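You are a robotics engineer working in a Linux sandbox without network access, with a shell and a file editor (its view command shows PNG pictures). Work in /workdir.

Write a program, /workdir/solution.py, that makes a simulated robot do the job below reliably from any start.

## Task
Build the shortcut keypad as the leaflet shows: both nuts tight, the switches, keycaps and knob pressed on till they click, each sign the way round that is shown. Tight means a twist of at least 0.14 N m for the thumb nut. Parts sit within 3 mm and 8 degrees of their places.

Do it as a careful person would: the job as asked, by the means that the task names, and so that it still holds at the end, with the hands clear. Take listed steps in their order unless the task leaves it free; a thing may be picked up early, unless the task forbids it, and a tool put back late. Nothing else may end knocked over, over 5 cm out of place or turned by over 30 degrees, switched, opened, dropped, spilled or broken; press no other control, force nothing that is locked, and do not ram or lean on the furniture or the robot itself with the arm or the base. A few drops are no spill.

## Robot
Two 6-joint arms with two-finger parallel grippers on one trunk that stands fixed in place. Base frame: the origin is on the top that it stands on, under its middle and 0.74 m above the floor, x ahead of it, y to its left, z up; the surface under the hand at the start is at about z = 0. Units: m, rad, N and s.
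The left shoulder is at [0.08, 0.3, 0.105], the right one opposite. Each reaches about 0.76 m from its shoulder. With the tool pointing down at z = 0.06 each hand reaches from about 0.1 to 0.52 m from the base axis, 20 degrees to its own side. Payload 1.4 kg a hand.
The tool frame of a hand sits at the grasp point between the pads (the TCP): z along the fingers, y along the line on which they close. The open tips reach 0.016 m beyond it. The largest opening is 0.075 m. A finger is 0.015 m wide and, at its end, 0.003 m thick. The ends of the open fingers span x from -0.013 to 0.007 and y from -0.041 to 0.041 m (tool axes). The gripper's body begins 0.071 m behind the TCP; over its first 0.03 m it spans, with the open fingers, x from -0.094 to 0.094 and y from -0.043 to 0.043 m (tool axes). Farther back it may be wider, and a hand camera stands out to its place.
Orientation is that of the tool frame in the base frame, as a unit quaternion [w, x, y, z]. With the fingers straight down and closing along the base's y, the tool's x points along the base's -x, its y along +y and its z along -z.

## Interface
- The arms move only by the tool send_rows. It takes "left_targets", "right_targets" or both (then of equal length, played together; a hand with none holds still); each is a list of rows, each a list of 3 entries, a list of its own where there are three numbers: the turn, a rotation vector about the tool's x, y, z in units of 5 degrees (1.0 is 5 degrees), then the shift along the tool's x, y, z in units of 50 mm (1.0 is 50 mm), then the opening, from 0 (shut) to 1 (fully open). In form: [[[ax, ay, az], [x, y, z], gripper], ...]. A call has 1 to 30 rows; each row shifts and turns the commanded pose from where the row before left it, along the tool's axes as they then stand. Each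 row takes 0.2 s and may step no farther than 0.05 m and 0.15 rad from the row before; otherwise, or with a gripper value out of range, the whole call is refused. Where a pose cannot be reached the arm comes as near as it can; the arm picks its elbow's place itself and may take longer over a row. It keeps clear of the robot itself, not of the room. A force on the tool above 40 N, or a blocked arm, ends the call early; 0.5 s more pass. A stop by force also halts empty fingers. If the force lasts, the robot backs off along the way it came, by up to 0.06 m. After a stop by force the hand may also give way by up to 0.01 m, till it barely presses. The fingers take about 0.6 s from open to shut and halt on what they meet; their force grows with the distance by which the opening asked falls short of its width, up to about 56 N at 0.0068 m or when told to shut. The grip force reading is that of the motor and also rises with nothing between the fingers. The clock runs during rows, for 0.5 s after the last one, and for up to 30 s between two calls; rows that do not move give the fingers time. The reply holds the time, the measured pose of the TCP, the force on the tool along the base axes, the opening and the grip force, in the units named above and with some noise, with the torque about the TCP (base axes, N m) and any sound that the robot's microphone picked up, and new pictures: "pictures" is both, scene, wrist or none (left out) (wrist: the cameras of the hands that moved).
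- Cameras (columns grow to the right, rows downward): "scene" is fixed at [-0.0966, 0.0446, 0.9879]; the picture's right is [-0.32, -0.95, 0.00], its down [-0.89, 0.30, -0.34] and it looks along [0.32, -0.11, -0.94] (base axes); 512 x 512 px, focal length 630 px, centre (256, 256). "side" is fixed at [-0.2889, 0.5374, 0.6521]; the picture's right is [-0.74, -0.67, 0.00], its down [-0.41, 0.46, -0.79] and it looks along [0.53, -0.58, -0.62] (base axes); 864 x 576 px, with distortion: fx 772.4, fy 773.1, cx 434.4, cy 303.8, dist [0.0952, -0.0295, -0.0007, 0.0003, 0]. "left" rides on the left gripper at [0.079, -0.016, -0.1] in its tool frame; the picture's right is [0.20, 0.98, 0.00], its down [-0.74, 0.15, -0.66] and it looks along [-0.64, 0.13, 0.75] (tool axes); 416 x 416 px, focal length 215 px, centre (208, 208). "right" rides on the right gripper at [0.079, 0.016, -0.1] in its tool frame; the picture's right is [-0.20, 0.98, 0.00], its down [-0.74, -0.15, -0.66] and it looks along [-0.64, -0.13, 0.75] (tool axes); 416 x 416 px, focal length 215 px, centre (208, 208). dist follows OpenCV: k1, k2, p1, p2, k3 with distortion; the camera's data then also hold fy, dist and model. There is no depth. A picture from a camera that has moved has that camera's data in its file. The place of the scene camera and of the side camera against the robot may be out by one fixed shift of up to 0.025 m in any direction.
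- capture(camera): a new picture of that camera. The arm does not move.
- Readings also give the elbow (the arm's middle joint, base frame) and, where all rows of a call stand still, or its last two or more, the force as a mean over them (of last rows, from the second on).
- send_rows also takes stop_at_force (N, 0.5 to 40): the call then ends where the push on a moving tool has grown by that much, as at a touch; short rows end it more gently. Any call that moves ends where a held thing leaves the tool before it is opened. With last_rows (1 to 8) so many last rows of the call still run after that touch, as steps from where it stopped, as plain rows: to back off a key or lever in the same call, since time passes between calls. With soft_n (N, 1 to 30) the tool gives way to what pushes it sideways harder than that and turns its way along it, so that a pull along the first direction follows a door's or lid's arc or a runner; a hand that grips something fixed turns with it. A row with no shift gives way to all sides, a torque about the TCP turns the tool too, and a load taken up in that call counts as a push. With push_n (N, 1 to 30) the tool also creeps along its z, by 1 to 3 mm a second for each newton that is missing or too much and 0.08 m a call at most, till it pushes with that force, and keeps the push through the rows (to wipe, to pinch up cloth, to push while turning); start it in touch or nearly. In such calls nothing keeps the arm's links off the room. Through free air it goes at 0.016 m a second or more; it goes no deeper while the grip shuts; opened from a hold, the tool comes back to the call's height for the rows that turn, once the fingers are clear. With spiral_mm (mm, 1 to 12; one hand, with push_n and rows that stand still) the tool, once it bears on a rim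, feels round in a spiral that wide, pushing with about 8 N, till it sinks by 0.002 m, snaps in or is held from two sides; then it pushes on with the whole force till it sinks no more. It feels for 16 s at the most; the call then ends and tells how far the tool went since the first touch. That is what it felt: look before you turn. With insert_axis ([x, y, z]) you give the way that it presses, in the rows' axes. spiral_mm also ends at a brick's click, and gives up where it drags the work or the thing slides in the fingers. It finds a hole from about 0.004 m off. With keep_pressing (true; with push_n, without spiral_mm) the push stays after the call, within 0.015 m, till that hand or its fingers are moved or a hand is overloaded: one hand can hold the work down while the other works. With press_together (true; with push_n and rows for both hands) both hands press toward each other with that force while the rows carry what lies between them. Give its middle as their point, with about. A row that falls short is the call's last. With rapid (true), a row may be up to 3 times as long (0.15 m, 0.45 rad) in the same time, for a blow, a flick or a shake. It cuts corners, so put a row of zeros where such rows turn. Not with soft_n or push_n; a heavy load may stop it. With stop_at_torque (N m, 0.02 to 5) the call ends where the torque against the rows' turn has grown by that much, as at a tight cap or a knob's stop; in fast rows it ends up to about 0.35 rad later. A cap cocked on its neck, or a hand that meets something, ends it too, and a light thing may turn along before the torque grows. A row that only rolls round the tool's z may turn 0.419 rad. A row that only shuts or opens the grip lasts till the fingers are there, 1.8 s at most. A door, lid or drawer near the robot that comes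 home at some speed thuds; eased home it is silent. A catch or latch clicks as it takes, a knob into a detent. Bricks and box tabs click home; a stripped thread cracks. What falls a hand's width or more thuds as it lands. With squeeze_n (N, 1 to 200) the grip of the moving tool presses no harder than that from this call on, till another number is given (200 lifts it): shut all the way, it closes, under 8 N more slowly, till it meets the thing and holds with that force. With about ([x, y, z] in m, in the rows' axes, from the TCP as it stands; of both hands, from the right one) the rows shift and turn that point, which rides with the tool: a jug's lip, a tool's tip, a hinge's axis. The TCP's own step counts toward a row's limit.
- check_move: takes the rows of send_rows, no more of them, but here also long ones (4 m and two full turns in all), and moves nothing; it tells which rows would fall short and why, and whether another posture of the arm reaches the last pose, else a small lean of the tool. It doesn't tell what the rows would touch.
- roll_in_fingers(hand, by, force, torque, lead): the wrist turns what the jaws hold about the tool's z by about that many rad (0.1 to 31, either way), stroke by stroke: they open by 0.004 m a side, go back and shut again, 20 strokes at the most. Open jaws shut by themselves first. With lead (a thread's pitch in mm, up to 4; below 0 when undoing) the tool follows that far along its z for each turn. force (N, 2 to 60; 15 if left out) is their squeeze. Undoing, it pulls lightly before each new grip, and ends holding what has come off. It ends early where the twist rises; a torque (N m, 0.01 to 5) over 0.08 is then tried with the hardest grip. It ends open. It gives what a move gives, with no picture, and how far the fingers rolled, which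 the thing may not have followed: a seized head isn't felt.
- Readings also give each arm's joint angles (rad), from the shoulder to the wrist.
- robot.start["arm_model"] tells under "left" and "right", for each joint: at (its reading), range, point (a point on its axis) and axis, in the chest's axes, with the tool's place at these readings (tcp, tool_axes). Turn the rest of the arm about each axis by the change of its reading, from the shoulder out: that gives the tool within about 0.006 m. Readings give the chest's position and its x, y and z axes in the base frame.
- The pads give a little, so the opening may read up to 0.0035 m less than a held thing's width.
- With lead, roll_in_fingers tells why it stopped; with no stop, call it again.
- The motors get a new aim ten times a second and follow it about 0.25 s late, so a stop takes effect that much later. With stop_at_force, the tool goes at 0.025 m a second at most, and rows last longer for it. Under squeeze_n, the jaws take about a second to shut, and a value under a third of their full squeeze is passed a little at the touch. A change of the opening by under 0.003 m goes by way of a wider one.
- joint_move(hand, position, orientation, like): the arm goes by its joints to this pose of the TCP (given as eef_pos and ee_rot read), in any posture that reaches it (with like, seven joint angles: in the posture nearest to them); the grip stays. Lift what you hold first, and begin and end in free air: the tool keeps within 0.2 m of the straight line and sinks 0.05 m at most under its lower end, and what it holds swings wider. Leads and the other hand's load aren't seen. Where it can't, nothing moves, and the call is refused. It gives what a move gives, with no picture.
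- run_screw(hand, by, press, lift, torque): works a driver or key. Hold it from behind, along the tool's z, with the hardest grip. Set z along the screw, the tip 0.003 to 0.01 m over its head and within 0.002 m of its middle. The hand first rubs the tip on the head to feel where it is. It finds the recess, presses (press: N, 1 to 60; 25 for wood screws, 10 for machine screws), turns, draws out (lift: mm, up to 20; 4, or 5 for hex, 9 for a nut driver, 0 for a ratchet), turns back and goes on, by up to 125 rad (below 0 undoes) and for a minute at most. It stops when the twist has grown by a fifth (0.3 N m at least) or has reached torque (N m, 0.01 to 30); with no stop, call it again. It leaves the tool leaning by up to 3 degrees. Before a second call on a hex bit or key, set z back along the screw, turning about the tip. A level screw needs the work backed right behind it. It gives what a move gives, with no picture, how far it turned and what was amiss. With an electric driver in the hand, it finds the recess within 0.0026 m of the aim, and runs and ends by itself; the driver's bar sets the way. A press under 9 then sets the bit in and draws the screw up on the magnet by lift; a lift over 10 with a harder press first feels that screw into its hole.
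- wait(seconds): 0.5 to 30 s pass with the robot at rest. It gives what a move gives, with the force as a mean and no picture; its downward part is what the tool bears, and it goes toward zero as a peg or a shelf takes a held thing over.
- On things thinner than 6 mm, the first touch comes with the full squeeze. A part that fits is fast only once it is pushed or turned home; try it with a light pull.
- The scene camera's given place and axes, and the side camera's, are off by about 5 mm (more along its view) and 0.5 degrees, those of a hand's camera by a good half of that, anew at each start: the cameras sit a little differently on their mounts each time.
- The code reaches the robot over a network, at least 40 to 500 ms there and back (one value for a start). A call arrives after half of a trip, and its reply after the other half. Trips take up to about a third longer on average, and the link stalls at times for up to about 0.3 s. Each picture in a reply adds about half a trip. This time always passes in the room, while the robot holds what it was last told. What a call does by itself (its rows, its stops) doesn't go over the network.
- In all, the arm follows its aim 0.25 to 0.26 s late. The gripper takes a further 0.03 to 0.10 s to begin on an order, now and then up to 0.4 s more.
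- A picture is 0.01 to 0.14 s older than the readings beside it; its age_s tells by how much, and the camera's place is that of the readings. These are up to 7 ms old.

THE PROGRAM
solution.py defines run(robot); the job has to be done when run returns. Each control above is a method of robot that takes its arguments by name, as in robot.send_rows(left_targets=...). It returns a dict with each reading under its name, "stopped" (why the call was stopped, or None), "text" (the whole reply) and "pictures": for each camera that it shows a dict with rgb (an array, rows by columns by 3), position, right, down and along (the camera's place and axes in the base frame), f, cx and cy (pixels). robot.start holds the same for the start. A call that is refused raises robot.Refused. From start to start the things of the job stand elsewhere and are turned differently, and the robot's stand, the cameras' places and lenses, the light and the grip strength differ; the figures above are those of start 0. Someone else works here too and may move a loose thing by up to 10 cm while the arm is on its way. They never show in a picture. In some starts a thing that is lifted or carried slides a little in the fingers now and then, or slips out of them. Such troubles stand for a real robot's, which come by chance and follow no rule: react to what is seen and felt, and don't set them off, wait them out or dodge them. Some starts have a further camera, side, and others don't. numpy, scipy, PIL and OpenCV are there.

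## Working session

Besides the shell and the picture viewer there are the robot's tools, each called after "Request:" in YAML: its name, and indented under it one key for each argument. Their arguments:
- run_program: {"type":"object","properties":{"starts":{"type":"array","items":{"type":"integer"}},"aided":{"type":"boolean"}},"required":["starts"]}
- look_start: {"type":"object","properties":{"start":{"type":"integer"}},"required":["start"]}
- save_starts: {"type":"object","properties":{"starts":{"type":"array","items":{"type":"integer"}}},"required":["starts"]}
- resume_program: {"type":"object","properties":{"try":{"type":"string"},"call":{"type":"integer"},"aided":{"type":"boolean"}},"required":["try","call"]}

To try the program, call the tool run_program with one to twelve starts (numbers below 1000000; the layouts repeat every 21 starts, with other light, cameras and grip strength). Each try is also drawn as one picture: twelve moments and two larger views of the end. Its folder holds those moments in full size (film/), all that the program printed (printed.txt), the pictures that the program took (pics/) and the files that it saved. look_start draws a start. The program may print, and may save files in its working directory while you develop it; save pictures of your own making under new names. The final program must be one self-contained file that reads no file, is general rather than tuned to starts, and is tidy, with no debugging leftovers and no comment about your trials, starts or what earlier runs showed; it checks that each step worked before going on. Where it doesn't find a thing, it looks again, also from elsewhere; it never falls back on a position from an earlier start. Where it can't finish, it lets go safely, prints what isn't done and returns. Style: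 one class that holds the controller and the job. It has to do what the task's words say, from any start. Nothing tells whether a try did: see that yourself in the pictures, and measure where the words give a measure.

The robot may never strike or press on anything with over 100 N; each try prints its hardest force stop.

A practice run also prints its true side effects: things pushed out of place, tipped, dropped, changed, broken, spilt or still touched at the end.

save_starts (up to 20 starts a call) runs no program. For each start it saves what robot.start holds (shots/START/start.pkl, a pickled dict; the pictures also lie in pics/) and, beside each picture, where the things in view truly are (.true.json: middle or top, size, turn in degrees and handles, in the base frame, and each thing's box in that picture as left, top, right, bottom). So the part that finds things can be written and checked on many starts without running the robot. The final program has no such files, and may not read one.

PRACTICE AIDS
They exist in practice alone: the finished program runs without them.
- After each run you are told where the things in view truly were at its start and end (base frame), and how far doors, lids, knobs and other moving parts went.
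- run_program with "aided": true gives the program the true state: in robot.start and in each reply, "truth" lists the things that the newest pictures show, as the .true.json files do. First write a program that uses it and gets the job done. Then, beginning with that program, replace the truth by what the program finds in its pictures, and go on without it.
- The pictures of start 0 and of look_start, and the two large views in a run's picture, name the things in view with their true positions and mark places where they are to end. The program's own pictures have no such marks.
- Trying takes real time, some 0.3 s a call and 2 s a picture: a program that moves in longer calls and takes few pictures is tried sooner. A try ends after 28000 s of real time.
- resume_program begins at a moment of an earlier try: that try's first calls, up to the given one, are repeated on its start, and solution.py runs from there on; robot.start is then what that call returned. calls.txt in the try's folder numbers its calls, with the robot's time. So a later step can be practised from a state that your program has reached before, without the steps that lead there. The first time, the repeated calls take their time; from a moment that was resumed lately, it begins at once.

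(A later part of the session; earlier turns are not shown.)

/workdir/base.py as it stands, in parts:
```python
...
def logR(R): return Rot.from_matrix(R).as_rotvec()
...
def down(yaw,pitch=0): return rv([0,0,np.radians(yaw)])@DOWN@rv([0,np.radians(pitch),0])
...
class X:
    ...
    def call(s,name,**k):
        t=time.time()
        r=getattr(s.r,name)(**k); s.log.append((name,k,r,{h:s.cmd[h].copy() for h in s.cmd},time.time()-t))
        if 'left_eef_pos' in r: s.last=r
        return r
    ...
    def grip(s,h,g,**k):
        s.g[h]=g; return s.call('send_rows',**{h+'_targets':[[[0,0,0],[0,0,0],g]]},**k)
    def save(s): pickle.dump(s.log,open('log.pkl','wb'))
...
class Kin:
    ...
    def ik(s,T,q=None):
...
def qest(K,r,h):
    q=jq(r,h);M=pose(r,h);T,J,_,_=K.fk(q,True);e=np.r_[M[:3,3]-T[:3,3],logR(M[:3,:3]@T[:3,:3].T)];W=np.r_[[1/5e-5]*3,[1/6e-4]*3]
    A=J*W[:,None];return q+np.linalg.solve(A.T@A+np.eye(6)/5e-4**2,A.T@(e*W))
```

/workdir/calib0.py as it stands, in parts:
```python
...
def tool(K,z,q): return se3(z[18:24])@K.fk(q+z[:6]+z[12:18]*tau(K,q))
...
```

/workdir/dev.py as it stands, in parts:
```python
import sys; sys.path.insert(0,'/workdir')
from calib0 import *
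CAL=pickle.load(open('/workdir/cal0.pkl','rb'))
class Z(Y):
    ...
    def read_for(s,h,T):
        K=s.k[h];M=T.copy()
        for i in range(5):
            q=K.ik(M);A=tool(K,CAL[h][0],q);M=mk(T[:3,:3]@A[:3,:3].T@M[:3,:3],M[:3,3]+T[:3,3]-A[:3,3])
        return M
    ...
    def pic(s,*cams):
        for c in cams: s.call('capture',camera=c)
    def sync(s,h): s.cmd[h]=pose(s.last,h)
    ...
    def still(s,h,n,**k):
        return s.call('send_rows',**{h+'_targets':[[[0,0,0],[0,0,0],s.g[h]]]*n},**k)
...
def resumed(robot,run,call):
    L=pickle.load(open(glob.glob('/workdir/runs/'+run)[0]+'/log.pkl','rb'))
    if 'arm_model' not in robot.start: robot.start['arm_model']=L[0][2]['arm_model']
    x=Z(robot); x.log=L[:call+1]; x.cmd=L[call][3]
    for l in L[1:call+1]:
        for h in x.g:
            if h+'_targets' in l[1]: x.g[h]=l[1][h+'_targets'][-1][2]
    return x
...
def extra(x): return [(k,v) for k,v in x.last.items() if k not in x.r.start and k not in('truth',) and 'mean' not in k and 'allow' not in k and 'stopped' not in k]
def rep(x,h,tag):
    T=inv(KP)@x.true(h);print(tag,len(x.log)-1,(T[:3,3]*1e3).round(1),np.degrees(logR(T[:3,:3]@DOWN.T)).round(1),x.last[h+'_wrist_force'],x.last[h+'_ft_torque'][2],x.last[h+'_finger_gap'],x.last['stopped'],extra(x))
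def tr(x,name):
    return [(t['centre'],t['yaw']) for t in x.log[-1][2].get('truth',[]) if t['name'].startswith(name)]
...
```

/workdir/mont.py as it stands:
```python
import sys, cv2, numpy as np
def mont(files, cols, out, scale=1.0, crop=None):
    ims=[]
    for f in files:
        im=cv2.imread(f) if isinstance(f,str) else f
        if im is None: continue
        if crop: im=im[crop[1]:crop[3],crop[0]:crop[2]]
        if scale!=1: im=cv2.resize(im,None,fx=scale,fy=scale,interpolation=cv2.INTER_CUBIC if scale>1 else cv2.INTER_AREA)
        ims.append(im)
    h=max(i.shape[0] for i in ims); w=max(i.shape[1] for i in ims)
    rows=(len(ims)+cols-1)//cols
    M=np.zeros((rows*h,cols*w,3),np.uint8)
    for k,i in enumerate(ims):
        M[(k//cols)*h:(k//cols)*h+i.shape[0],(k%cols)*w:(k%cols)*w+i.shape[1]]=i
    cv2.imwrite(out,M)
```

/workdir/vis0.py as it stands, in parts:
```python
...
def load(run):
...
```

Request:
resume_program:
  try: "runs/018_start0"
  call: 193
  aided: true

```text
start 0: the program ran to its end; ended at 292 s after 35 calls; force stops 0; side effects: kp switch blue is still touched; picture: runs/019_start0/film.png
truly, at the start (base frame, m): keypad base middle [0.202, -0.019, 0.019], turned -92.0 degrees; circuit board middle [0.297, -0.05, 0.019], turned -90.0 degrees; switch plate middle [0.371, -0.051, 0.012], turned -85.0 degrees; thumb nut middle [0.233, 0.14, 0.007], turned -83.0 degrees; thumb nut middle [0.014, 0.071, 0.007], turned 162.0 degrees; red key switch middle [0.007, 0.189, 0.008], turned -52.0 degrees; blue key switch middle [0.358, 0.239, 0.008], turned 14.0 degrees; yellow key switch middle [0.068, 0.091, 0.008], turned -13.0 degrees; green key switch middle [0.037, 0.137, 0.008], turned -5.0 degrees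; brown key switch middle [0.084, 0.023, 0.008], turned -74.0 degrees; teal keycap middle [0.093, -0.043, 0.006], turned 22.0 degrees; orange keycap middle [0.052, -0.096, 0.006], turned -179.0 degrees; purple keycap middle [0.203, -0.235, 0.006], turned 2.0 degrees; pink keycap middle [0.155, -0.318, 0.006], turned 169.0 degrees; cream keycap middle [0.202, -0.295, 0.006], turned 50.0 degrees; knurled knob middle [0.401, -0.263, 0.009], turned 60.0 degrees
truly, at the end (base frame, m): keypad base middle [0.201, -0.018, 0.019], turned -92.0 degrees; circuit board middle [0.208, -0.019, 0.027], turned -92.0 degrees; switch plate middle [0.208, -0.019, 0.023], turned -92.0 degrees; thumb nut middle [0.212, 0.076, 0.032], turned -110.0 degrees; thumb nut middle [0.014, 0.071, 0.007], turned 162.0 degrees; red key switch middle [0.007, 0.189, 0.008], turned -52.0 degrees; blue key switch middle [0.21, 0.017, 0.028], turned -93.0 degrees; yellow key switch middle [0.068, 0.091, 0.008], turned -13.0 degrees; green key switch middle [0.037, 0.137, 0.008], turned -5.0 degrees; brown key switch middle [0.084, 0.023, 0.008], turned -74.0 degrees; teal keycap middle [0.093, -0.043, 0.006], turned 22.0 degrees; orange keycap middle [0.052, -0.096, 0.006], turned -179.0 degrees; purple keycap middle [0.203, -0.235, 0.006], turned 2.0 degrees; pink keycap middle [0.155, -0.318, 0.006], turned 169.0 degrees; cream keycap middle [0.202, -0.295, 0.006], turned 50.0 degrees; knurled knob middle [0.401, -0.263, 0.009], turned 60.0 degrees
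3 0 [-39.3  -0.1  48. ]  201 [-36.    1.4  45.2] [0.2, -0.3, 1.3] 0.0151 nd): the force on the tool changed  []
     [([0.21, 0.01, 0.033], -92.0)]
2 0 [-40.6   0.3  48.2]  208 [-41.    0.1  44.7] [1.3, -1.1, -0.1] 0.0151 nd): the force on the tool changed  []
     [([0.209, 0.016, 0.032], -92.0)]
1 0 [-41.9  -0.   47.8]  219 [-38.9   0.9  45.4] [-0.5, -0.5, 1.7] 0.0151 nd): the force on the tool changed  []
     [([0.21, 0.014, 0.033], -92.0)]
0 0 [-42.7   0.   48.3]  227 [-42.3   0.6  40.5] [0.6, -0.5, -0.9] 0.0151 and): the force on the tool changed [('heard', 'snap')]
     [([0.21, 0.017, 0.028], -93.0)]
```

```bash
cd /workdir
cat > solution.py <<'E'
import sys; sys.path.insert(0,'/workdir')
from dev import *
def run(robot):
    x=resumed(robot,'019_start0',219); h='left';K=x.k[h]
    try:
      Z.say=lambda *a:None
      x.sync(h);rep(x,h,'before')
      x.still(h,5,push_n=12,spiral_mm=5);rep(x,h,'spiral');print(x.last['clock'],x.last['text'][-300:]);x.pic(h);print(tr(x,'blue'),tr(x,'keyp'))
      x.still(h,3);rep(x,h,'still')
      x.grip(h,.35);rep(x,h,'open')
    finally: x.save()
E
```

```text
(no output)
```

Request:
resume_program:
  try: "runs/019_start0"
  call: 219
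  aided: true

```text
start 0: the program ran to its end; ended at 302 s after 4 calls; force stops 0; side effects: kp plate is still touched; picture: runs/020_start0/film.png
truly, at the start (base frame, m): keypad base middle [0.202, -0.019, 0.019], turned -92.0 degrees; circuit board middle [0.297, -0.05, 0.019], turned -90.0 degrees; switch plate middle [0.371, -0.051, 0.012], turned -85.0 degrees; thumb nut middle [0.233, 0.14, 0.007], turned -83.0 degrees; thumb nut middle [0.014, 0.071, 0.007], turned 162.0 degrees; red key switch middle [0.007, 0.189, 0.008], turned -52.0 degrees; blue key switch middle [0.358, 0.239, 0.008], turned 14.0 degrees; yellow key switch middle [0.068, 0.091, 0.008], turned -13.0 degrees; green key switch middle [0.037, 0.137, 0.008], turned -5.0 degrees; brown key switch middle [0.084, 0.023, 0.008], turned -74.0 degrees; teal keycap middle [0.093, -0.043, 0.006], turned 22.0 degrees; orange keycap middle [0.052, -0.096, 0.006], turned -179.0 degrees; purple keycap middle [0.203, -0.235, 0.006], turned 2.0 degrees; pink keycap middle [0.155, -0.318, 0.006], turned 169.0 degrees; cream keycap middle [0.202, -0.295, 0.006], turned 50.0 degrees; knurled knob middle [0.401, -0.263, 0.009], turned 60.0 degrees
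truly, at the end (base frame, m): keypad base middle [0.201, -0.018, 0.019], turned -92.0 degrees; circuit board middle [0.208, -0.019, 0.027], turned -92.0 degrees; switch plate middle [0.208, -0.019, 0.023], turned -92.0 degrees; thumb nut middle [0.212, 0.076, 0.032], turned -110.0 degrees; thumb nut middle [0.014, 0.071, 0.007], turned 162.0 degrees; red key switch middle [0.007, 0.189, 0.008], turned -52.0 degrees; blue key switch middle [0.21, 0.017, 0.03], turned -88.0 degrees; yellow key switch middle [0.068, 0.091, 0.008], turned -13.0 degrees; green key switch middle [0.037, 0.137, 0.008], turned -5.0 degrees; brown key switch middle [0.084, 0.023, 0.008], turned -74.0 degrees; teal keycap middle [0.093, -0.043, 0.006], turned 22.0 degrees; orange keycap middle [0.052, -0.096, 0.006], turned -179.0 degrees; purple keycap middle [0.203, -0.235, 0.006], turned 2.0 degrees; pink keycap middle [0.155, -0.318, 0.006], turned 169.0 degrees; cream keycap middle [0.202, -0.295, 0.006], turned 50.0 degrees; knurled knob middle [0.401, -0.263, 0.009], turned 60.0 degrees
before 219 [-39.    0.5  45.3] [ 0.3 -0.7  0.4] [0.4, -0.6, 1.7] -0.03 0.0151 stopped in row 8 (left hand): the force on the tool changed by as much as was asked; the commanded pose now lies on the row's line, as far along as the tool got []
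spiral 220 [-36.4  -1.4  43.9] [ 2.4 -0.1  0.4] [1.2, 0.6, 10.6] -0.01 0.0152 None [('the left tool went since the first touch', [-0.0001, -0.0012, -0.0003])]
299.7 76, 1.449, 1.564, 0.01]
right_elbow: [0.195, -0.3, 0.3399]
left joints allow a turn about the tool's z of: [1.571, -2.618]
the left tool went since the first touch: [-0.0001, -0.0012, -0.0003]
chest position: [0.0, 0.0002, 0.105]
chest axes: [[1.0, 0.0, 0.0001], [0.0, 1.0, 0.0], [-0.0001, 0.0, 1.0]]
[([0.21, 0.013, 0.033], -92.0)] [([0.201, -0.018, 0.019], -92.0)]
still 222 [-36.3  -1.6  44. ] [ 2.4 -0.1  0.3] [0.7, 0.5, 10.4] -0.04 0.0152 None []
open 223 [-33.1  -3.2  39.8] [ 2.5 -0.3  0.2] [2.3, -0.2, 7.3] 0.01 0.0258 None []
```

```bash
cd /workdir; cat runs/009_start0/solution.py; cat runs/010_start0/solution.py; cat t6.py t7.py | head -60
```

```text
import sys; sys.path.insert(0,'/workdir')
from dev import *
def run(robot):
    x=Z(robot); h='left'; K=x.k[h]
    try:
        x.g[h]=0
        x.to(h,[.3,.1,.06],down(-60),.003)
        for i in range(6): x.still(h,1)
        q=K.ik(x.cmd[h])
        for j,st in((0,.002),(1,.004),(2,.004),(3,.004),(4,.003),(5,.003)):
            for d in [1]*10+[-1]*16+[1]*8:
                q[j]+=d*st;T=K.fk(q);x.go(h,T[:3,3],T[:3,:3])
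            q[j]-=2*st
        x.to(h,[.3,.1,.025],down(-60),.001)
        x.rel(h,[0,0,-.025],step=.002,stop_at_force=3);x.say(h,'touch');x.sync(h)
        x.still(h,3);x.say(h,'still')
        for d in [1]*7+[-1]*8:
            x.rel(h,[0,0,-.005*d],still=2);x.say(h,'press')
            if x.last['stopped']: x.sync(h)
        x.pic(h)
        for n in(10,20):
            x.still(h,15,push_n=n);x.say(h,'push');x.still(h,3);x.say(h,'after')
    finally: x.save()
import sys; sys.path.insert(0,'/workdir')
from dev import *
def run(robot):
    x=Z(robot); h='left'; K=x.k[h]; rng=np.random.default_rng(1); out={}
    def path(qs):
        rows=sum([x.rows(h,K.fk(q),n=1) for q in qs],[]);x.call('send_rows',left_targets=rows)
    try:
        x.g[h]=.3
        for trial in range(4):
          T=mk(down([-60,-90,-90,-20][trial]),[[.3,.1,.06],[.22,0,.06],[.24,.2,.06],[.36,.25,.06]][trial])
          for name in('plain','reapp','reapp_small','dither','dither_small','kick'):
            T[:3,3]+=rng.uniform(-.004,.004,3)
            x.goj(h,T[:3,3]+rng.uniform(-.01,.01,3)+[0,0,.02],T[:3,:3]);qd=K.ik(T);qc=qd.copy();es=[]
            sg=np.array([1,-1,-1,1,1,1.])
            for i in range(6):
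                if name=='plain': path([qc])
                if name=='reapp': path([qc+sg*[.015,.04,.04,.03,.03,.03]]*2+[qc+sg*[.015,.04,.04,.03,.03,.03]*f for f in(.66,.33,0,0)])
                if name=='reapp_small': path([qc+sg*[.008,.025,.025,.02,.02,.02]]*2+[qc,qc])
                if name=='dither': path([qc+sg*[.012,.03,.03,.02,.02,.02]*f for f in(1,1,-.8,-.8,.65,.65,-.5,-.5,.35,.35,-.2,-.2,0)])
                if name=='dither_small': path([qc+sg*[.012,.03,.03,.02,.02,.02]*f for f in(1,-1,.9,-.8,.7,-.6,.5,-.4,.3,-.2,0)])
                if name=='kick': path([qc+(np.sign(qd-q)*[.004,.012,.012,.008,.008,.008]*(abs(qd-q)>.001) if i else 0),qc])
                q=qest(K,x.last,h);M=K.fk(q);es.append(np.linalg.norm((M-T)[:2,3])*1e3)
                qc=qc+(qd-q)*(1 if name!='kick' else .5)
            out.setdefault(name,[]).append(es)
        for k,v in out.items(): print(k,np.array(v).round(1).tolist())
    finally: x.save()
from vis0 import *
from mont import mont
am,V0,masks=pickle.load(open('runs/004_start0/cal.pkl','rb'));st,V=load('runs/004_start0')
U=[]
for a,b in list(zip(V0,V))[:30]+list(zip(V0,V))[79:109]:
    if a['n']>200 and a['n']>.75*a['nv']: a['img']=b['img'];U.append(a)
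pickle.dump((U,masks),open('views0.pkl','wb'))
O=flat(.202,-.019,-92)
def med(z,box_,res,O=O):
    S=[]
    for v in U:
        im=v['img'].astype(np.float32);im[~masks[v['h']]]=np.nan;im[:2]=im[-2:]=im[:,:2]=im[:,-2:]=np.nan
        r=rect(im,inv(v['Ct'])@O,z,*box_,res);r[r.sum(2)==0]=np.nan;S.append(r)
    return np.nan_to_num(np.nanmedian(S,0)).clip(0,255).astype(np.uint8)[...,::-1]
mont([med(z,(-.125,.125,-.045,.045),.00033333) for z in(0,.008,.012,.015)],2,'view/a.png')
from vis0 import *
np.set_printoptions(linewidth=250,suppress=True)
for run,N in [('runs/004_start0',999),('runs/004_start21',999),('runs/008_start0',39)]:
  L=pickle.load(open(run+'/log.pkl','rb'))[:N]
  for h in('left','right'):
    K=Kin(L[0][2],h);D=[];Tq=[]
    for l in L[1:]:
        if h+'_targets' not in l[1]: continue
        r=l[2];q=K.ik(pose(r,h),jq(r,h));qc=K.ik(l[3][h],q);J=K.fk(q,True)[1]
        D.append(qc-q);Tq.append(-J.T@np.r_[r[h+'_wrist_force'],r[h+'_ft_torque']])
    if not D: continue
    D=np.array(D);Tq=np.array(Tq)
    o=[]
    for j in range(6):
        a=np.polyfit(D[:,j],Tq[:,j],1);o.append((a[0].round(1),a[1].round(2),np.std(Tq[:,j]-np.polyval(a,D[:,j])).round(3),np.std(Tq[:,j]).round(3)))
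    print(h,np.array(o).T)
    if N==39: print(D[-3:].round(4),Tq[-3:].round(2))
```

```bash
cd /workdir; cat > t8.py <<'E'
from vis0 import *
np.set_printoptions(linewidth=250,suppress=True)
L=pickle.load(open('runs/009_start0/log.pkl','rb'));h='left';K=Kin(L[0][2],h)
Q=[];C=[]
for l in L[1:]:
    if h+'_targets' not in l[1]: continue
    r=l[2];q=qest(K,r,h);Q.append(q);C.append(K.ik(l[3][h],q))
Q=np.array(Q);C=np.array(C)
i0=next(i for i in range(5,len(C)) if abs(C[i,0]-C[i-1,0]-.002)<1e-5)
for j in range(6):
    s=slice(i0+34*j,i0+34*j+34)
    print(j,'q  ',((Q[s,j]-Q[s.start-1,j])*1e3).round().astype(int));print('  lag',((C[s,j]-Q[s,j])*1e3).round().astype(int))
# lag versus direction in all long runs
for run in('018_start0','010_start0','010_start3'):
  L=pickle.load(open('runs/'+run+'/log.pkl','rb'));K=Kin(L[0][2],h);Q=[];C=[]
  for l in L[1:(100 if run[2]=='8' else 999)]:
    if h+'_targets' not in l[1] or l[2]['stopped']: continue
    r=l[2];q=qest(K,r,h);c=K.ik(l[3][h],q)
    if c is not None and abs(c-q).max()<.1: Q.append(q);C.append(c)
  Q=np.array(Q);C=np.array(C);d=np.diff(Q,axis=0);lag=(C-Q)[1:]*1e3
  for j in range(6):
    print(run,j,*['%s %.1f+-%.1f'%(n,lag[m,j].mean(),lag[m,j].std()) for n,m in(('big+',d[:,j]>.02),('big-',d[:,j]<-.02),('small+',(d[:,j]>.001)&(d[:,j]<.02)),('small-',(d[:,j]<-.001)&(d[:,j]>-.02)))],'stuck',np.percentile(lag[abs(d[:,j])<.001,j],[2,98]).round())
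E
python3 t8.py 2>&1 | grep -v Warn
```

```text
  print(run,j,*['%s %.1f+-%.1f'%(n,lag[m,j].mean(),lag[m,j].std()) for n,m in(('big+',d[:,j]>.02),('big-',d[:,j]<-.02),('small+',(d[:,j]>.001)&(d[:,j]<.02)),('small-',(d[:,j]<-.001)&(d[:,j]>-.02)))],'stuck',np.percentile(lag[abs(d[:,j])<.001,j],[2,98]).round())
  ret = ret.dtype.type(ret / rcount)
  ret = _var(a, axis=axis, dtype=dtype, out=out, ddof=ddof,
  arrmean = um.true_divide(arrmean, div, out=arrmean,
  ret = ret.dtype.type(ret / rcount)
0 q   [ 0  1  1  7  7  9  9 12 12 16 16 16 16 13 12 12 12 10  9  7  5  3  0 -2 -4 -6 -6 -5 -5 -4 -1  0  0  0]
  lag [ 4  5  6  3  5  5  7  6  8  5  3  2  0  0  0 -2 -4 -4 -5 -5 -5 -6 -5 -4 -4 -4 -2 -2  0  2  1  2  4  6]
1 q   [  0   0   1   2   1   1   6  17  18  19  18  18  18  18  17  17  17  13  12   8   4   4  -6 -14 -14 -19 -21 -21 -21 -19 -19 -19 -10  -9]
  lag [ -5  -1   3   6  10  14  13   7  10  12   9   5   2  -2  -5 -10 -14 -14 -17 -17 -16 -20 -15 -11 -15 -13  -8  -4   0   2   6  11   6   8]
2 q   [  0   5   7  10  14  20  22  27  33  34  33  33  33  32  29  22  20  15  10   5   4   0  -3  -9 -15 -20 -20 -20 -19 -13 -11  -5  -1   4]
  lag [  2   2   4   5   5   2   5   4   1   5   2  -2  -6  -9 -10  -7  -9  -8  -8  -6  -9  -9 -10  -8  -6  -5  -1   3   6   4   6   4   4   3]
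3 q   [  2   2   1   7  12  12  20  27  27  33  35  32  33  29  29  17  17  17   6   6   7  -5  -5  -5 -17 -17 -17 -16 -17 -12 -13 -11  -5  -2]
  lag [  1   6  10   8   7  11   8   5   9   6   0  -1  -6  -5  -9  -2  -6 -10  -3  -7 -11  -4  -8 -12  -4  -8  -4  -1   4   3   8  10   8   9]
4 q   [ 1  1  4  3  9  9  9 21 19 23 23 23 23 23 19 19 12 14 14  7  8  7 -6 -6 -6 -6 -6 -6 -6 -5 -5 -5 -1 -1]
  lag [  1   4   4   8   5   8  11   2   7   6   3   0  -3  -6  -5  -8  -4  -9 -12  -8 -11 -14  -4  -7 -10 -13 -10  -7  -4  -2   1   4   3   6]
5 q   [ 0  0  6  6  8  8 10 10 13 24 23 24 23 20 20 17 18 10 10 10 10 -2 -2 -2 -9 -9 -9 -9 -9 -9 -9 -3 -3 -1]
  lag [  2   5   1   5   6   9   9  12  13   5   2  -1  -3  -3  -6  -6 -11  -5  -8 -11 -14  -5  -8 -11  -7 -10  -7  -4  -1   2   5   1   4   6]
018_start0 0 big+ 4.7+-1.2 big- -4.9+-0.0 small+ 0.0+-2.6 small- -1.0+-2.3 stuck [-3.  2.]
018_start0 1 big+ 3.2+-3.9 big- -23.0+-12.3 small+ 2.9+-5.4 small- -20.0+-6.4 stuck [-33.  16.]
018_start0 2 big+ 10.3+-7.3 big- 3.4+-17.8 small+ 7.2+-3.6 small- 0.4+-11.5 stuck [-19.  13.]
018_start0 3 big+ 3.4+-10.2 big- -10.1+-7.9 small+ -1.0+-11.8 small- -5.3+-7.9 stuck [-19.   8.]
018_start0 4 big+ nan+-nan big- nan+-nan small+ 0.9+-4.8 small- -4.9+-5.6 stuck [-9.  8.]
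018_start0 5 big+ 4.4+-2.9 big- -7.3+-0.0 small+ 0.0+-5.3 small- -6.1+-4.1 stuck [-10.   6.]
010_start0 0 big+ 2.5+-0.4 big- 0.1+-4.2 small+ 1.7+-3.5 small- -0.5+-3.1 stuck [-6.  5.]
010_start0 1 big+ 7.9+-4.5 big- -7.0+-3.5 small+ 3.0+-7.3 small- -3.2+-10.5 stuck [-17.  14.]
010_start0 2 big+ 9.7+-7.6 big- -5.5+-6.9 small+ 8.3+-6.6 small- 6.7+-8.2 stuck [-4. 20.]
010_start0 3 big+ 3.0+-4.5 big- -7.3+-4.5 small+ -6.5+-4.3 small- -6.8+-4.3 stuck [-10.   1.]
010_start0 4 big+ nan+-nan big- nan+-nan small+ -1.6+-3.9 small- -1.8+-4.1 stuck [-7.  8.]
010_start0 5 big+ 2.3+-4.0 big- -4.5+-5.1 small+ -1.6+-4.9 small- -3.2+-3.8 stuck [-9.  6.]
010_start3 0 big+ 7.5+-1.4 big- 0.9+-3.0 small+ 2.3+-2.9 small- -0.1+-2.9 stuck [-6.  6.]
010_start3 1 big+ 6.7+-5.9 big- -7.4+-8.2 small+ 1.2+-7.8 small- -3.6+-9.1 stuck [-15.   9.]
010_start3 2 big+ 8.5+-6.6 big- -5.3+-3.8 small+ 8.6+-6.0 small- 6.8+-7.1 stuck [-4. 16.]
010_start3 3 big+ 2.5+-3.1 big- -6.0+-3.8 small+ -6.5+-3.2 small- -5.4+-3.1 stuck [-9. -1.]
010_start3 4 big+ nan+-nan big- nan+-nan small+ -3.0+-4.4 small- -2.1+-4.2 stuck [-10.   6.]
010_start3 5 big+ 9.5+-1.1 big- -1.9+-3.5 small+ -0.5+-5.2 small- -1.8+-3.4 stuck [-8.  5.]
```

```bash
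cd /workdir
cat > solution.py <<'E'
import sys; sys.path.insert(0,'/workdir')
from dev import *
def run(robot):
    x=Z(robot); h='left'; K=x.k[h]; rng=np.random.default_rng(1); out=[]
    np.set_printoptions(suppress=True,linewidth=200)
    def path(qs):
        rows=sum([x.rows(h,K.fk(q),n=1) for q in qs],[]);x.call('send_rows',left_targets=rows);return qest(K,x.last,h)
    def land(q,z):
        q=q.copy()
        for i in range(3):
            M,J,_,_=K.fk(q,True);q[1]+=(z-M[2,3])/J[2,1]
        return q
    try:
        x.g[h]=.3
        T=mk(down(-20),[.33,.25,.08]);w=Rot.from_matrix(T[:3,:3]).as_quat()
        t=x.last['clock'];r=x.call('joint_move',hand=h,position=T[:3,3].tolist(),orientation=[w[3],*w[:3]]);x.cmd[h]=T;print('jm',r['clock']-t,((K.ik(T)-qest(K,r,h))*1e3).round(1),extra(x))
        for trial in range(10):
            T=mk(down([-60,-90,-90,-20,0][trial%5]),[[.3,.1,.045],[.22,-.05,.045],[.24,.2,.045],[.36,.25,.045],[.22,.1,.045]][trial%5])
            T[:3,3]+=rng.uniform(-.004,.004,3);z=T[2,3]
            qd=K.ik(T);x.goj(h,T[:3,3]+[0,0,.035],T[:3,:3])
            qh=land(qd,z+.012);q0=qest(K,x.last,h)
            back=np.array([-.016,0,-.025,0,0,0]);lag=np.array([.004,0,.004,0,0,0])
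            qc=qh+lag;qc[1]+=.008
            q=path([qc+back,qc+back,qc,qc]);l0=(qc-q)*1e3
            qc[3:]=q[3:]
            es=[]
            for i in range(5):
                ql=land(q,z);M,J,_,_=K.fk(ql,True);e=(T-M)[:3,3];d=np.linalg.solve(J[:3,:3],e);d[1]=0
                es.append((d[[0,2]]*1e3).round(1).tolist())
                mv=np.zeros(6);mv[:3]=abs(d)*np.linalg.norm(J[:2,:3],axis=0)>.00025
                if not mv.any() or i==4:break
                qc[:3]+=d*mv[:3]
                q=path([qc+back*mv,qc+back*mv,qc,qc] if trial<5 else [qc+back*mv*1.3,qc])
            e0=e;qa=q
            qc[1]+=land(q,z)[1]-q[1]
            q=path([qc]);e=(T-K.fk(land(q,z)))[:3,3]
            print(trial,'lag',l0.round(),es,'e',(e0[:2]*1e3).round(1),'after',(e[:2]*1e3).round(1),'dz %.1f'%((K.fk(q)[2,3]-z)*1e3),'dq',((q-qa)*1e3).round())
    finally: x.save()
E
```

```text
(no output)
```

Request:
run_program:
  starts: [0,5]

```text
start 0: the program ran to its end; ended at 92 s after 68 calls; force stops 0; side effects: none; picture: runs/021_start0/film.png
truly, at the start (base frame, m): keypad base middle [0.202, -0.019, 0.019], turned -92.0 degrees; circuit board middle [0.297, -0.05, 0.019], turned -90.0 degrees; switch plate middle [0.371, -0.051, 0.012], turned -85.0 degrees; thumb nut middle [0.233, 0.14, 0.007], turned -83.0 degrees; thumb nut middle [0.014, 0.071, 0.007], turned 162.0 degrees; red key switch middle [0.007, 0.189, 0.008], turned -52.0 degrees; blue key switch middle [0.358, 0.239, 0.008], turned 14.0 degrees; yellow key switch middle [0.068, 0.091, 0.008], turned -13.0 degrees; green key switch middle [0.037, 0.137, 0.008], turned -5.0 degrees; brown key switch middle [0.084, 0.023, 0.008], turned -74.0 degrees; teal keycap middle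 [0.093, -0.043, 0.006], turned 22.0 degrees; orange keycap middle [0.052, -0.096, 0.006], turned -179.0 degrees; purple keycap middle [0.203, -0.235, 0.006], turned 2.0 degrees; pink keycap middle [0.155, -0.318, 0.006], turned 169.0 degrees; cream keycap middle [0.202, -0.295, 0.006], turned 50.0 degrees; knurled knob middle [0.401, -0.263, 0.009], turned 60.0 degrees
truly, at the end (base frame, m): keypad base middle [0.202, -0.019, 0.019], turned -92.0 degrees; circuit board middle [0.297, -0.05, 0.019], turned -90.0 degrees; switch plate middle [0.371, -0.051, 0.012], turned -85.0 degrees; thumb nut middle [0.233, 0.14, 0.007], turned -83.0 degrees; thumb nut middle [0.014, 0.071, 0.007], turned 162.0 degrees; red key switch middle [0.007, 0.189, 0.008], turned -52.0 degrees; blue key switch middle [0.358, 0.239, 0.008], turned 14.0 degrees; yellow key switch middle [0.068, 0.091, 0.008], turned -13.0 degrees; green key switch middle [0.037, 0.137, 0.008], turned -5.0 degrees; brown key switch middle [0.084, 0.023, 0.008], turned -74.0 degrees; teal keycap middle [0.093, -0.043, 0.006], turned 22.0 degrees; orange keycap middle [0.052, -0.096, 0.006], turned -179.0 degrees; purple keycap middle [0.203, -0.235, 0.006], turned 2.0 degrees; pink keycap middle [0.155, -0.318, 0.006], turned 169.0 degrees; cream keycap middle [0.202, -0.295, 0.006], turned 50.0 degrees; knurled knob middle [0.401, -0.263, 0.009], turned 60.0 degrees
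jm 1.2 [  2.9 -15.5  14.9  -7.4   6.9  -7. ] []
0 lag [ 3.  3.  7. -4.  3. -4.] [[-3.4, -1.0], [1.5, -0.1], [1.6, -0.9], [2.0, -3.0], [-3.6, 6.3]] e [-0.6  2. ] after [0.7 0.9] dz 0.9 dq [-1. 36.  7. -1. -2. -2.]
1 lag [ 5. -2.  6. -3.  2. -5.] [[-0.4, -1.0], [-3.4, -4.1], [0.2, 4.3], [0.2, -7.5], [-0.9, 4.4]] e [-0.1  1.1] after [-0.2  0.9] dz 6.8 dq [-0.  5.  2. -2.  0. -1.]
2 lag [ 4. -4.  2. -1. -3. -4.] [[1.8, -3.0], [2.6, 5.0], [-3.0, -1.4], [1.2, -0.2]] e [-0.1 -0.2] after [ 0.9 -0.6] dz 1.4 dq [ 1. 44.  4.  1. -1.  0.]
3 lag [ 7.  3.  7. -1. -2.  5.] [[4.5, 1.9], [-1.8, 4.9], [0.4, -5.0], [-1.5, 2.2], [0.1, -1.7]] e [ 0.5 -0.1] after [ 2.7 -0.6] dz 1.1 dq [-0. 27.  8.  1. -0. -0.]
4 lag [ 6. -7. 14. -5.  2.  1.] [[1.4, 4.7], [1.1, -6.9], [-2.7, -0.1], [0.6, -1.4], [-0.8, -1.9]] e [ 0.5 -0.2] after [ 1.1 -0.1] dz 2.7 dq [ 2. 28.  1. -0.  0. -0.]
5 lag [ 7.  2.  3. -2.  0. -6.] [[2.3, -3.0], [-0.0, 1.4], [-3.2, 3.5], [0.7, -3.8], [-0.7, 6.4]] e [-1.1  1.3] after [-0.4 -0. ] dz 2.2 dq [-2. 27.  5.  0. -1. -2.]
6 lag [ 6. -3.  2. -0.  0. -5.] [[0.9, -2.0], [-0.2, 1.7], [-0.5, 3.7], [-1.3, 0.9], [-0.6, -10.4]] e [ 1.1 -2.2] after [ 0.9 -2. ] dz 5.0 dq [-1.  2.  0. -2. -1. -0.]
7 lag [ 6. -5.  3. -4. -5. -6.] [[5.3, -5.7], [-1.5, 3.6], [0.6, 3.0], [-3.2, -3.3], [2.3, -2.4]] e [ 0.2 -0.8] after [ 0.7 -1.3] dz 1.1 dq [-0. 49.  3.  0. -0. -3.]
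8 lag [ 8.  4.  1. -1. -2.  5.] [[6.2, -4.2], [-1.3, 1.9], [-0.5, 0.0]] e [0.  0.2] after [0.8 0.4] dz 3.3 dq [ 0. 23.  3. -0. -1.  1.]
9 lag [ 8. -9.  6. -2.  2.  2.] [[3.6, 0.1], [-2.9, -1.6], [0.0, 2.2], [-3.9, 2.2], [4.6, -2.3]] e [-0.5 -1.2] after [ 0.2 -1.4] dz 2.9 dq [ 2. 21.  1.  1.  2.  1.]

start 5: the program ran to its end; ended at 99 s after 65 calls; force stops 0; side effects: none; picture: runs/021_start5/film.png
truly, at the start (base frame, m): keypad base middle [0.226, 0.323, 0.019], turned -85.0 degrees; circuit board middle [0.166, 0.101, 0.009], turned -148.0 degrees; switch plate middle [0.44, 0.339, 0.012], turned -89.0 degrees; thumb nut middle [0.312, 0.394, 0.007], turned -63.0 degrees; thumb nut middle [0.329, 0.445, 0.007], turned 32.0 degrees; red key switch middle [0.363, 0.407, 0.008], turned 175.0 degrees; blue key switch middle [0.269, 0.542, 0.008], turned 44.0 degrees; yellow key switch middle [0.028, 0.488, 0.008], turned 165.0 degrees; green key switch middle [0.416, 0.571, 0.008], turned -122.0 degrees; brown key switch middle [0.143, 0.243, 0.008], turned 34.0 degrees; teal keycap middle [0.381, 0.151, 0.006], turned -118.0 degrees; orange keycap middle [0.413, 0.023, 0.006], turned 80.0 degrees; purple keycap middle [0.302, 0.027, 0.006], turned -105.0 degrees; pink keycap middle [0.11, 0.376, 0.006], turned 3.0 degrees; cream keycap middle [0.435, 0.146, 0.006], turned -101.0 degrees; knurled knob middle [0.336, 0.145, 0.009], turned -81.0 degrees
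truly, at the end (base frame, m): keypad base middle [0.226, 0.323, 0.019], turned -85.0 degrees; circuit board middle [0.166, 0.101, 0.009], turned -148.0 degrees; switch plate middle [0.44, 0.339, 0.012], turned -89.0 degrees; thumb nut middle [0.312, 0.394, 0.007], turned -63.0 degrees; thumb nut middle [0.329, 0.445, 0.007], turned 32.0 degrees; red key switch middle [0.363, 0.407, 0.008], turned 175.0 degrees; blue key switch middle [0.269, 0.542, 0.008], turned 44.0 degrees; yellow key switch middle [0.028, 0.488, 0.008], turned 165.0 degrees; green key switch middle [0.416, 0.571, 0.008], turned -122.0 degrees; brown key switch middle [0.143, 0.243, 0.008], turned 34.0 degrees; teal keycap middle [0.381, 0.151, 0.006], turned -118.0 degrees; orange keycap middle [0.413, 0.023, 0.006], turned 80.0 degrees; purple keycap middle [0.302, 0.027, 0.006], turned -105.0 degrees; pink keycap middle [0.11, 0.376, 0.006], turned 3.0 degrees; cream keycap middle [0.435, 0.146, 0.006], turned -101.0 degrees; knurled knob middle [0.336, 0.145, 0.009], turned -81.0 degrees
jm 1.2 [  4.7 -12.3  11.9  -5.6  10.5  -5. ] []
0 lag [ 5.  6.  6. -3.  4. -3.] [[-2.0, -1.3], [0.4, -1.1], [-0.2, -0.3]] e [0.1 0. ] after [ 1.  -0.1] dz 1.3 dq [ 1. 36.  0.  3. -0.  1.]
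1 lag [ -2.   8. -12.   6.   3. -10.] [[-8.6, -10.7], [0.8, 10.7], [3.4, 3.1], [3.6, 0.8], [1.6, -0.3]] e [-0.5 -0.3] after [ 0.9 -0.7] dz 4.0 dq [ 3. 10.  8. -4. -1. -0.]
2 lag [  4. -11.  -3.   8.  -2.  -3.] [[1.0, 0.4]] e [-0.2 -0.1] after [-0.8  0.5] dz 3.1 dq [-1. 18.  1. -4. -2. -2.]
3 lag [ 1. -1.  8. -5. -2.  2.] [[-1.0, -0.6], [1.5, -2.3], [2.7, -1.2], [1.8, -2.2], [-2.9, -1.9]] e [0.6 0.8] after [0.7 1. ] dz 5.1 dq [ 1. 14. -0.  0.  0. -0.]
4 lag [ 1. -0. -2. -6.  1. -0.] [[-3.7, -11.4], [-1.2, 9.0], [2.6, 1.0], [5.5, -4.1], [-2.4, 3.7]] e [-0.2  1.1] after [-0.2  0.8] dz 0.7 dq [-1. 51.  1. -0.  0. -2.]
5 lag [ 9.  4.  8. -5. -2.  3.] [[6.6, -0.3], [1.9, -3.3], [-2.2, -3.2], [-1.2, 0.9], [-1.3, 4.4]] e [-0.6  1.1] after [ 1.3 -0.3] dz 1.6 dq [ 1. 32. 10. -1. -0. -2.]
6 lag [  4. -11.  18. -13.   1.  -2.] [[-0.7, 0.7], [-0.3, -11.2], [-1.7, 4.0], [0.1, 1.6], [3.2, -12.5]] e [-0.  -3.3] after [ 1.  -3.4] dz 4.6 dq [ 2.  3.  1.  2. -1. -2.]
7 lag [ 8. -5.  4. -7. -1.  1.] [[5.6, -6.3], [-1.5, 1.1], [-4.1, -6.8], [2.0, 1.9], [3.0, 1.1]] e [-0.5 -0.4] after [ 0.2 -0.7] dz -0.2 dq [ 1. 74.  4. -0. -0. -2.]
8 lag [  3.  -4.  19. -12.  -4.   1.] [[1.0, 3.7], [-0.4, -15.0], [0.9, 4.3], [-0.3, -2.6], [-3.9, 2.2]] e [-0.4  1.3] after [0.8 0.9] dz 4.2 dq [-1. 20.  5. -1.  0.  2.]
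9 lag [ 10. -10.  12. -11.   2.   6.] [[5.6, -2.9], [-3.2, -7.4], [-1.9, -4.4], [-1.3, 3.9], [-1.1, 1.3]] e [-0.   0.4] after [ 1.2 -0.3] dz 2.3 dq [ 2. 40.  6. -1.  1.  2.]
```

```bash
cd /workdir
cat > ctl.py <<'E'
from dev import *
KIN=np.array([3.5,7,4.5,5,5,5])*1e-3;STAT=np.array([8,18,10,13,13,13])*1e-3;LASH=np.array([2.2,0,0,0,0,0])*1e-3
class C(Z):
    def init(s,h):
        s.h=h;s.K=s.k[h];s.qm=qest(s.K,s.last,h);s.ql=s.qm.copy();c=s.K.ik(s.cmd[h],s.qm);s.qc=s.qm+np.clip(c-s.qm,-STAT,STAT);s.cmd[h]=s.K.fk(s.qc)
    def path(s,qs,free=True,**k):
        h=s.h;K=s.K;rows=sum([s.rows(h,K.fk(q),n=1) for q in qs],[]);s.call('send_rows',**{h+'_targets':rows},**k)
        q=qest(K,s.last,h);d=q-s.qm;s.qm=q;s.ql=np.clip(s.ql,q-LASH,q+LASH);lag=qs[-1]-q
        if s.last['stopped']: lag=lag*0
        elif free:
            mv=abs(d)>.003+2*LASH
            lag=np.clip(lag,np.where(mv&(d>0),.3*KIN,-STAT),np.where(mv&(d<0),-.3*KIN,STAT))
        s.qc=q+lag;s.cmd[h]=K.fk(s.qc)
    def fk(s,q): return tool(s.K,CAL[s.h][0],q)
    def move(s,T,**k):
        K=s.K;q1=K.ik(s.read_for(s.h,T));d=q1-s.ql;q1=q1+np.tanh(d/.01)*(KIN+LASH);q0=s.qc;n=1
        while True:
            qs=[q0+(q1-q0)*i/n for i in range(n+1)];Ts=[K.fk(q) for q in qs]
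            if all(np.linalg.norm(a[:3,3]-b[:3,3])<.04 and np.linalg.norm(logR(a[:3,:3].T@b[:3,:3]))<.14 for a,b in zip(Ts,Ts[1:])):break
            n+=1
        s.path(qs[1:],**k);return (s.fk(s.ql)-T)[:3,3]*1e3
    def land(s,z):
        q=s.ql.copy()
        for i in range(3): q[1]+=(z-s.fk(q)[2,3])/s.K.fk(q,True)[1][2,1]
        return q
    def hover(s,T,up):
        q=s.K.ik(s.read_for(s.h,T));q[1]+=up/s.K.fk(q,True)[1][2,1];return s.fk(q)
    def trim(s,p,tol=.0003,n=10):
        for i in range(n+1):
            q=s.land(p[2]);J=s.K.fk(q,True)[1];d=np.zeros(6);d[:3]=np.linalg.solve(J[:3,:3],p-s.fk(q)[:3,3]);d[1]=0
            mv=abs(d)*np.linalg.norm(J[:2],axis=0)>tol
            if not mv.any() or i==n: break
            sg=np.sign(d);lag=s.qc-s.qm;gap=sg*(s.ql+sg*LASH-s.qm)
            lag=np.where(mv,sg*np.maximum(sg*lag+np.maximum(.6*abs(d),.0012),KIN+gap+abs(d)),lag*np.array([1,.3,.3,.3,.3,.3]))
            s.path([s.qm+lag])
        return i,(s.fk(q)[:2,3]-p[:2])*1e3
    def sink(s,z,over=0,n=2,**k):
        lag=(s.qc-s.qm)*np.array([.6,1,0,.3,.3,.3]);q0=s.qm+lag;q1=q0.copy();q1[1]=s.land(z-over)[1]+KIN[1]*np.sign(s.land(z-over)[1]-s.ql[1])
        s.path([q0]+[q0+(q1-q0)*(i+1)/n for i in range(n)],**k)
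E
cat > solution.py <<'E'
import sys; sys.path.insert(0,'/workdir')
from ctl import *
def run(robot):
    x=C(robot); h='left'; rng=np.random.default_rng(1); x.g[h]=.3; x.init(h); out=[]
    np.set_printoptions(suppress=True,linewidth=200)
    try:
        for trial in range(20):
            T=mk(down([-60,-90,-90,-20,0][trial%5]),[[.3,.1,.055],[.22,-.05,.055],[.24,.2,.055],[.36,.25,.055],[.22,.1,.055]][trial%5])
            T[:3,3]+=rng.uniform(-.004,.004,3);p=T[:3,3]
            e1=x.move(x.hover(T,.035));e2=x.move(x.hover(T,.008));i,e3=x.trim(p);x.sink(p[2])
            e4=(x.fk(x.land(p[2]))[:2,3]-p[:2])*1e3;F=x.fk(x.ql)
            out.append([np.linalg.norm(e1),np.linalg.norm(e2),i,np.linalg.norm(e3),np.linalg.norm(e4),(F[2,3]-p[2])*1e3,np.degrees(np.linalg.norm(logR(F[:3,:3].T@T[:3,:3])))])
        for n,o in zip('far near it trim sink dz deg'.split(),np.array(out).T): print(n,*o.round(1))
    finally: x.save()
E
```

```text
(no output)
```

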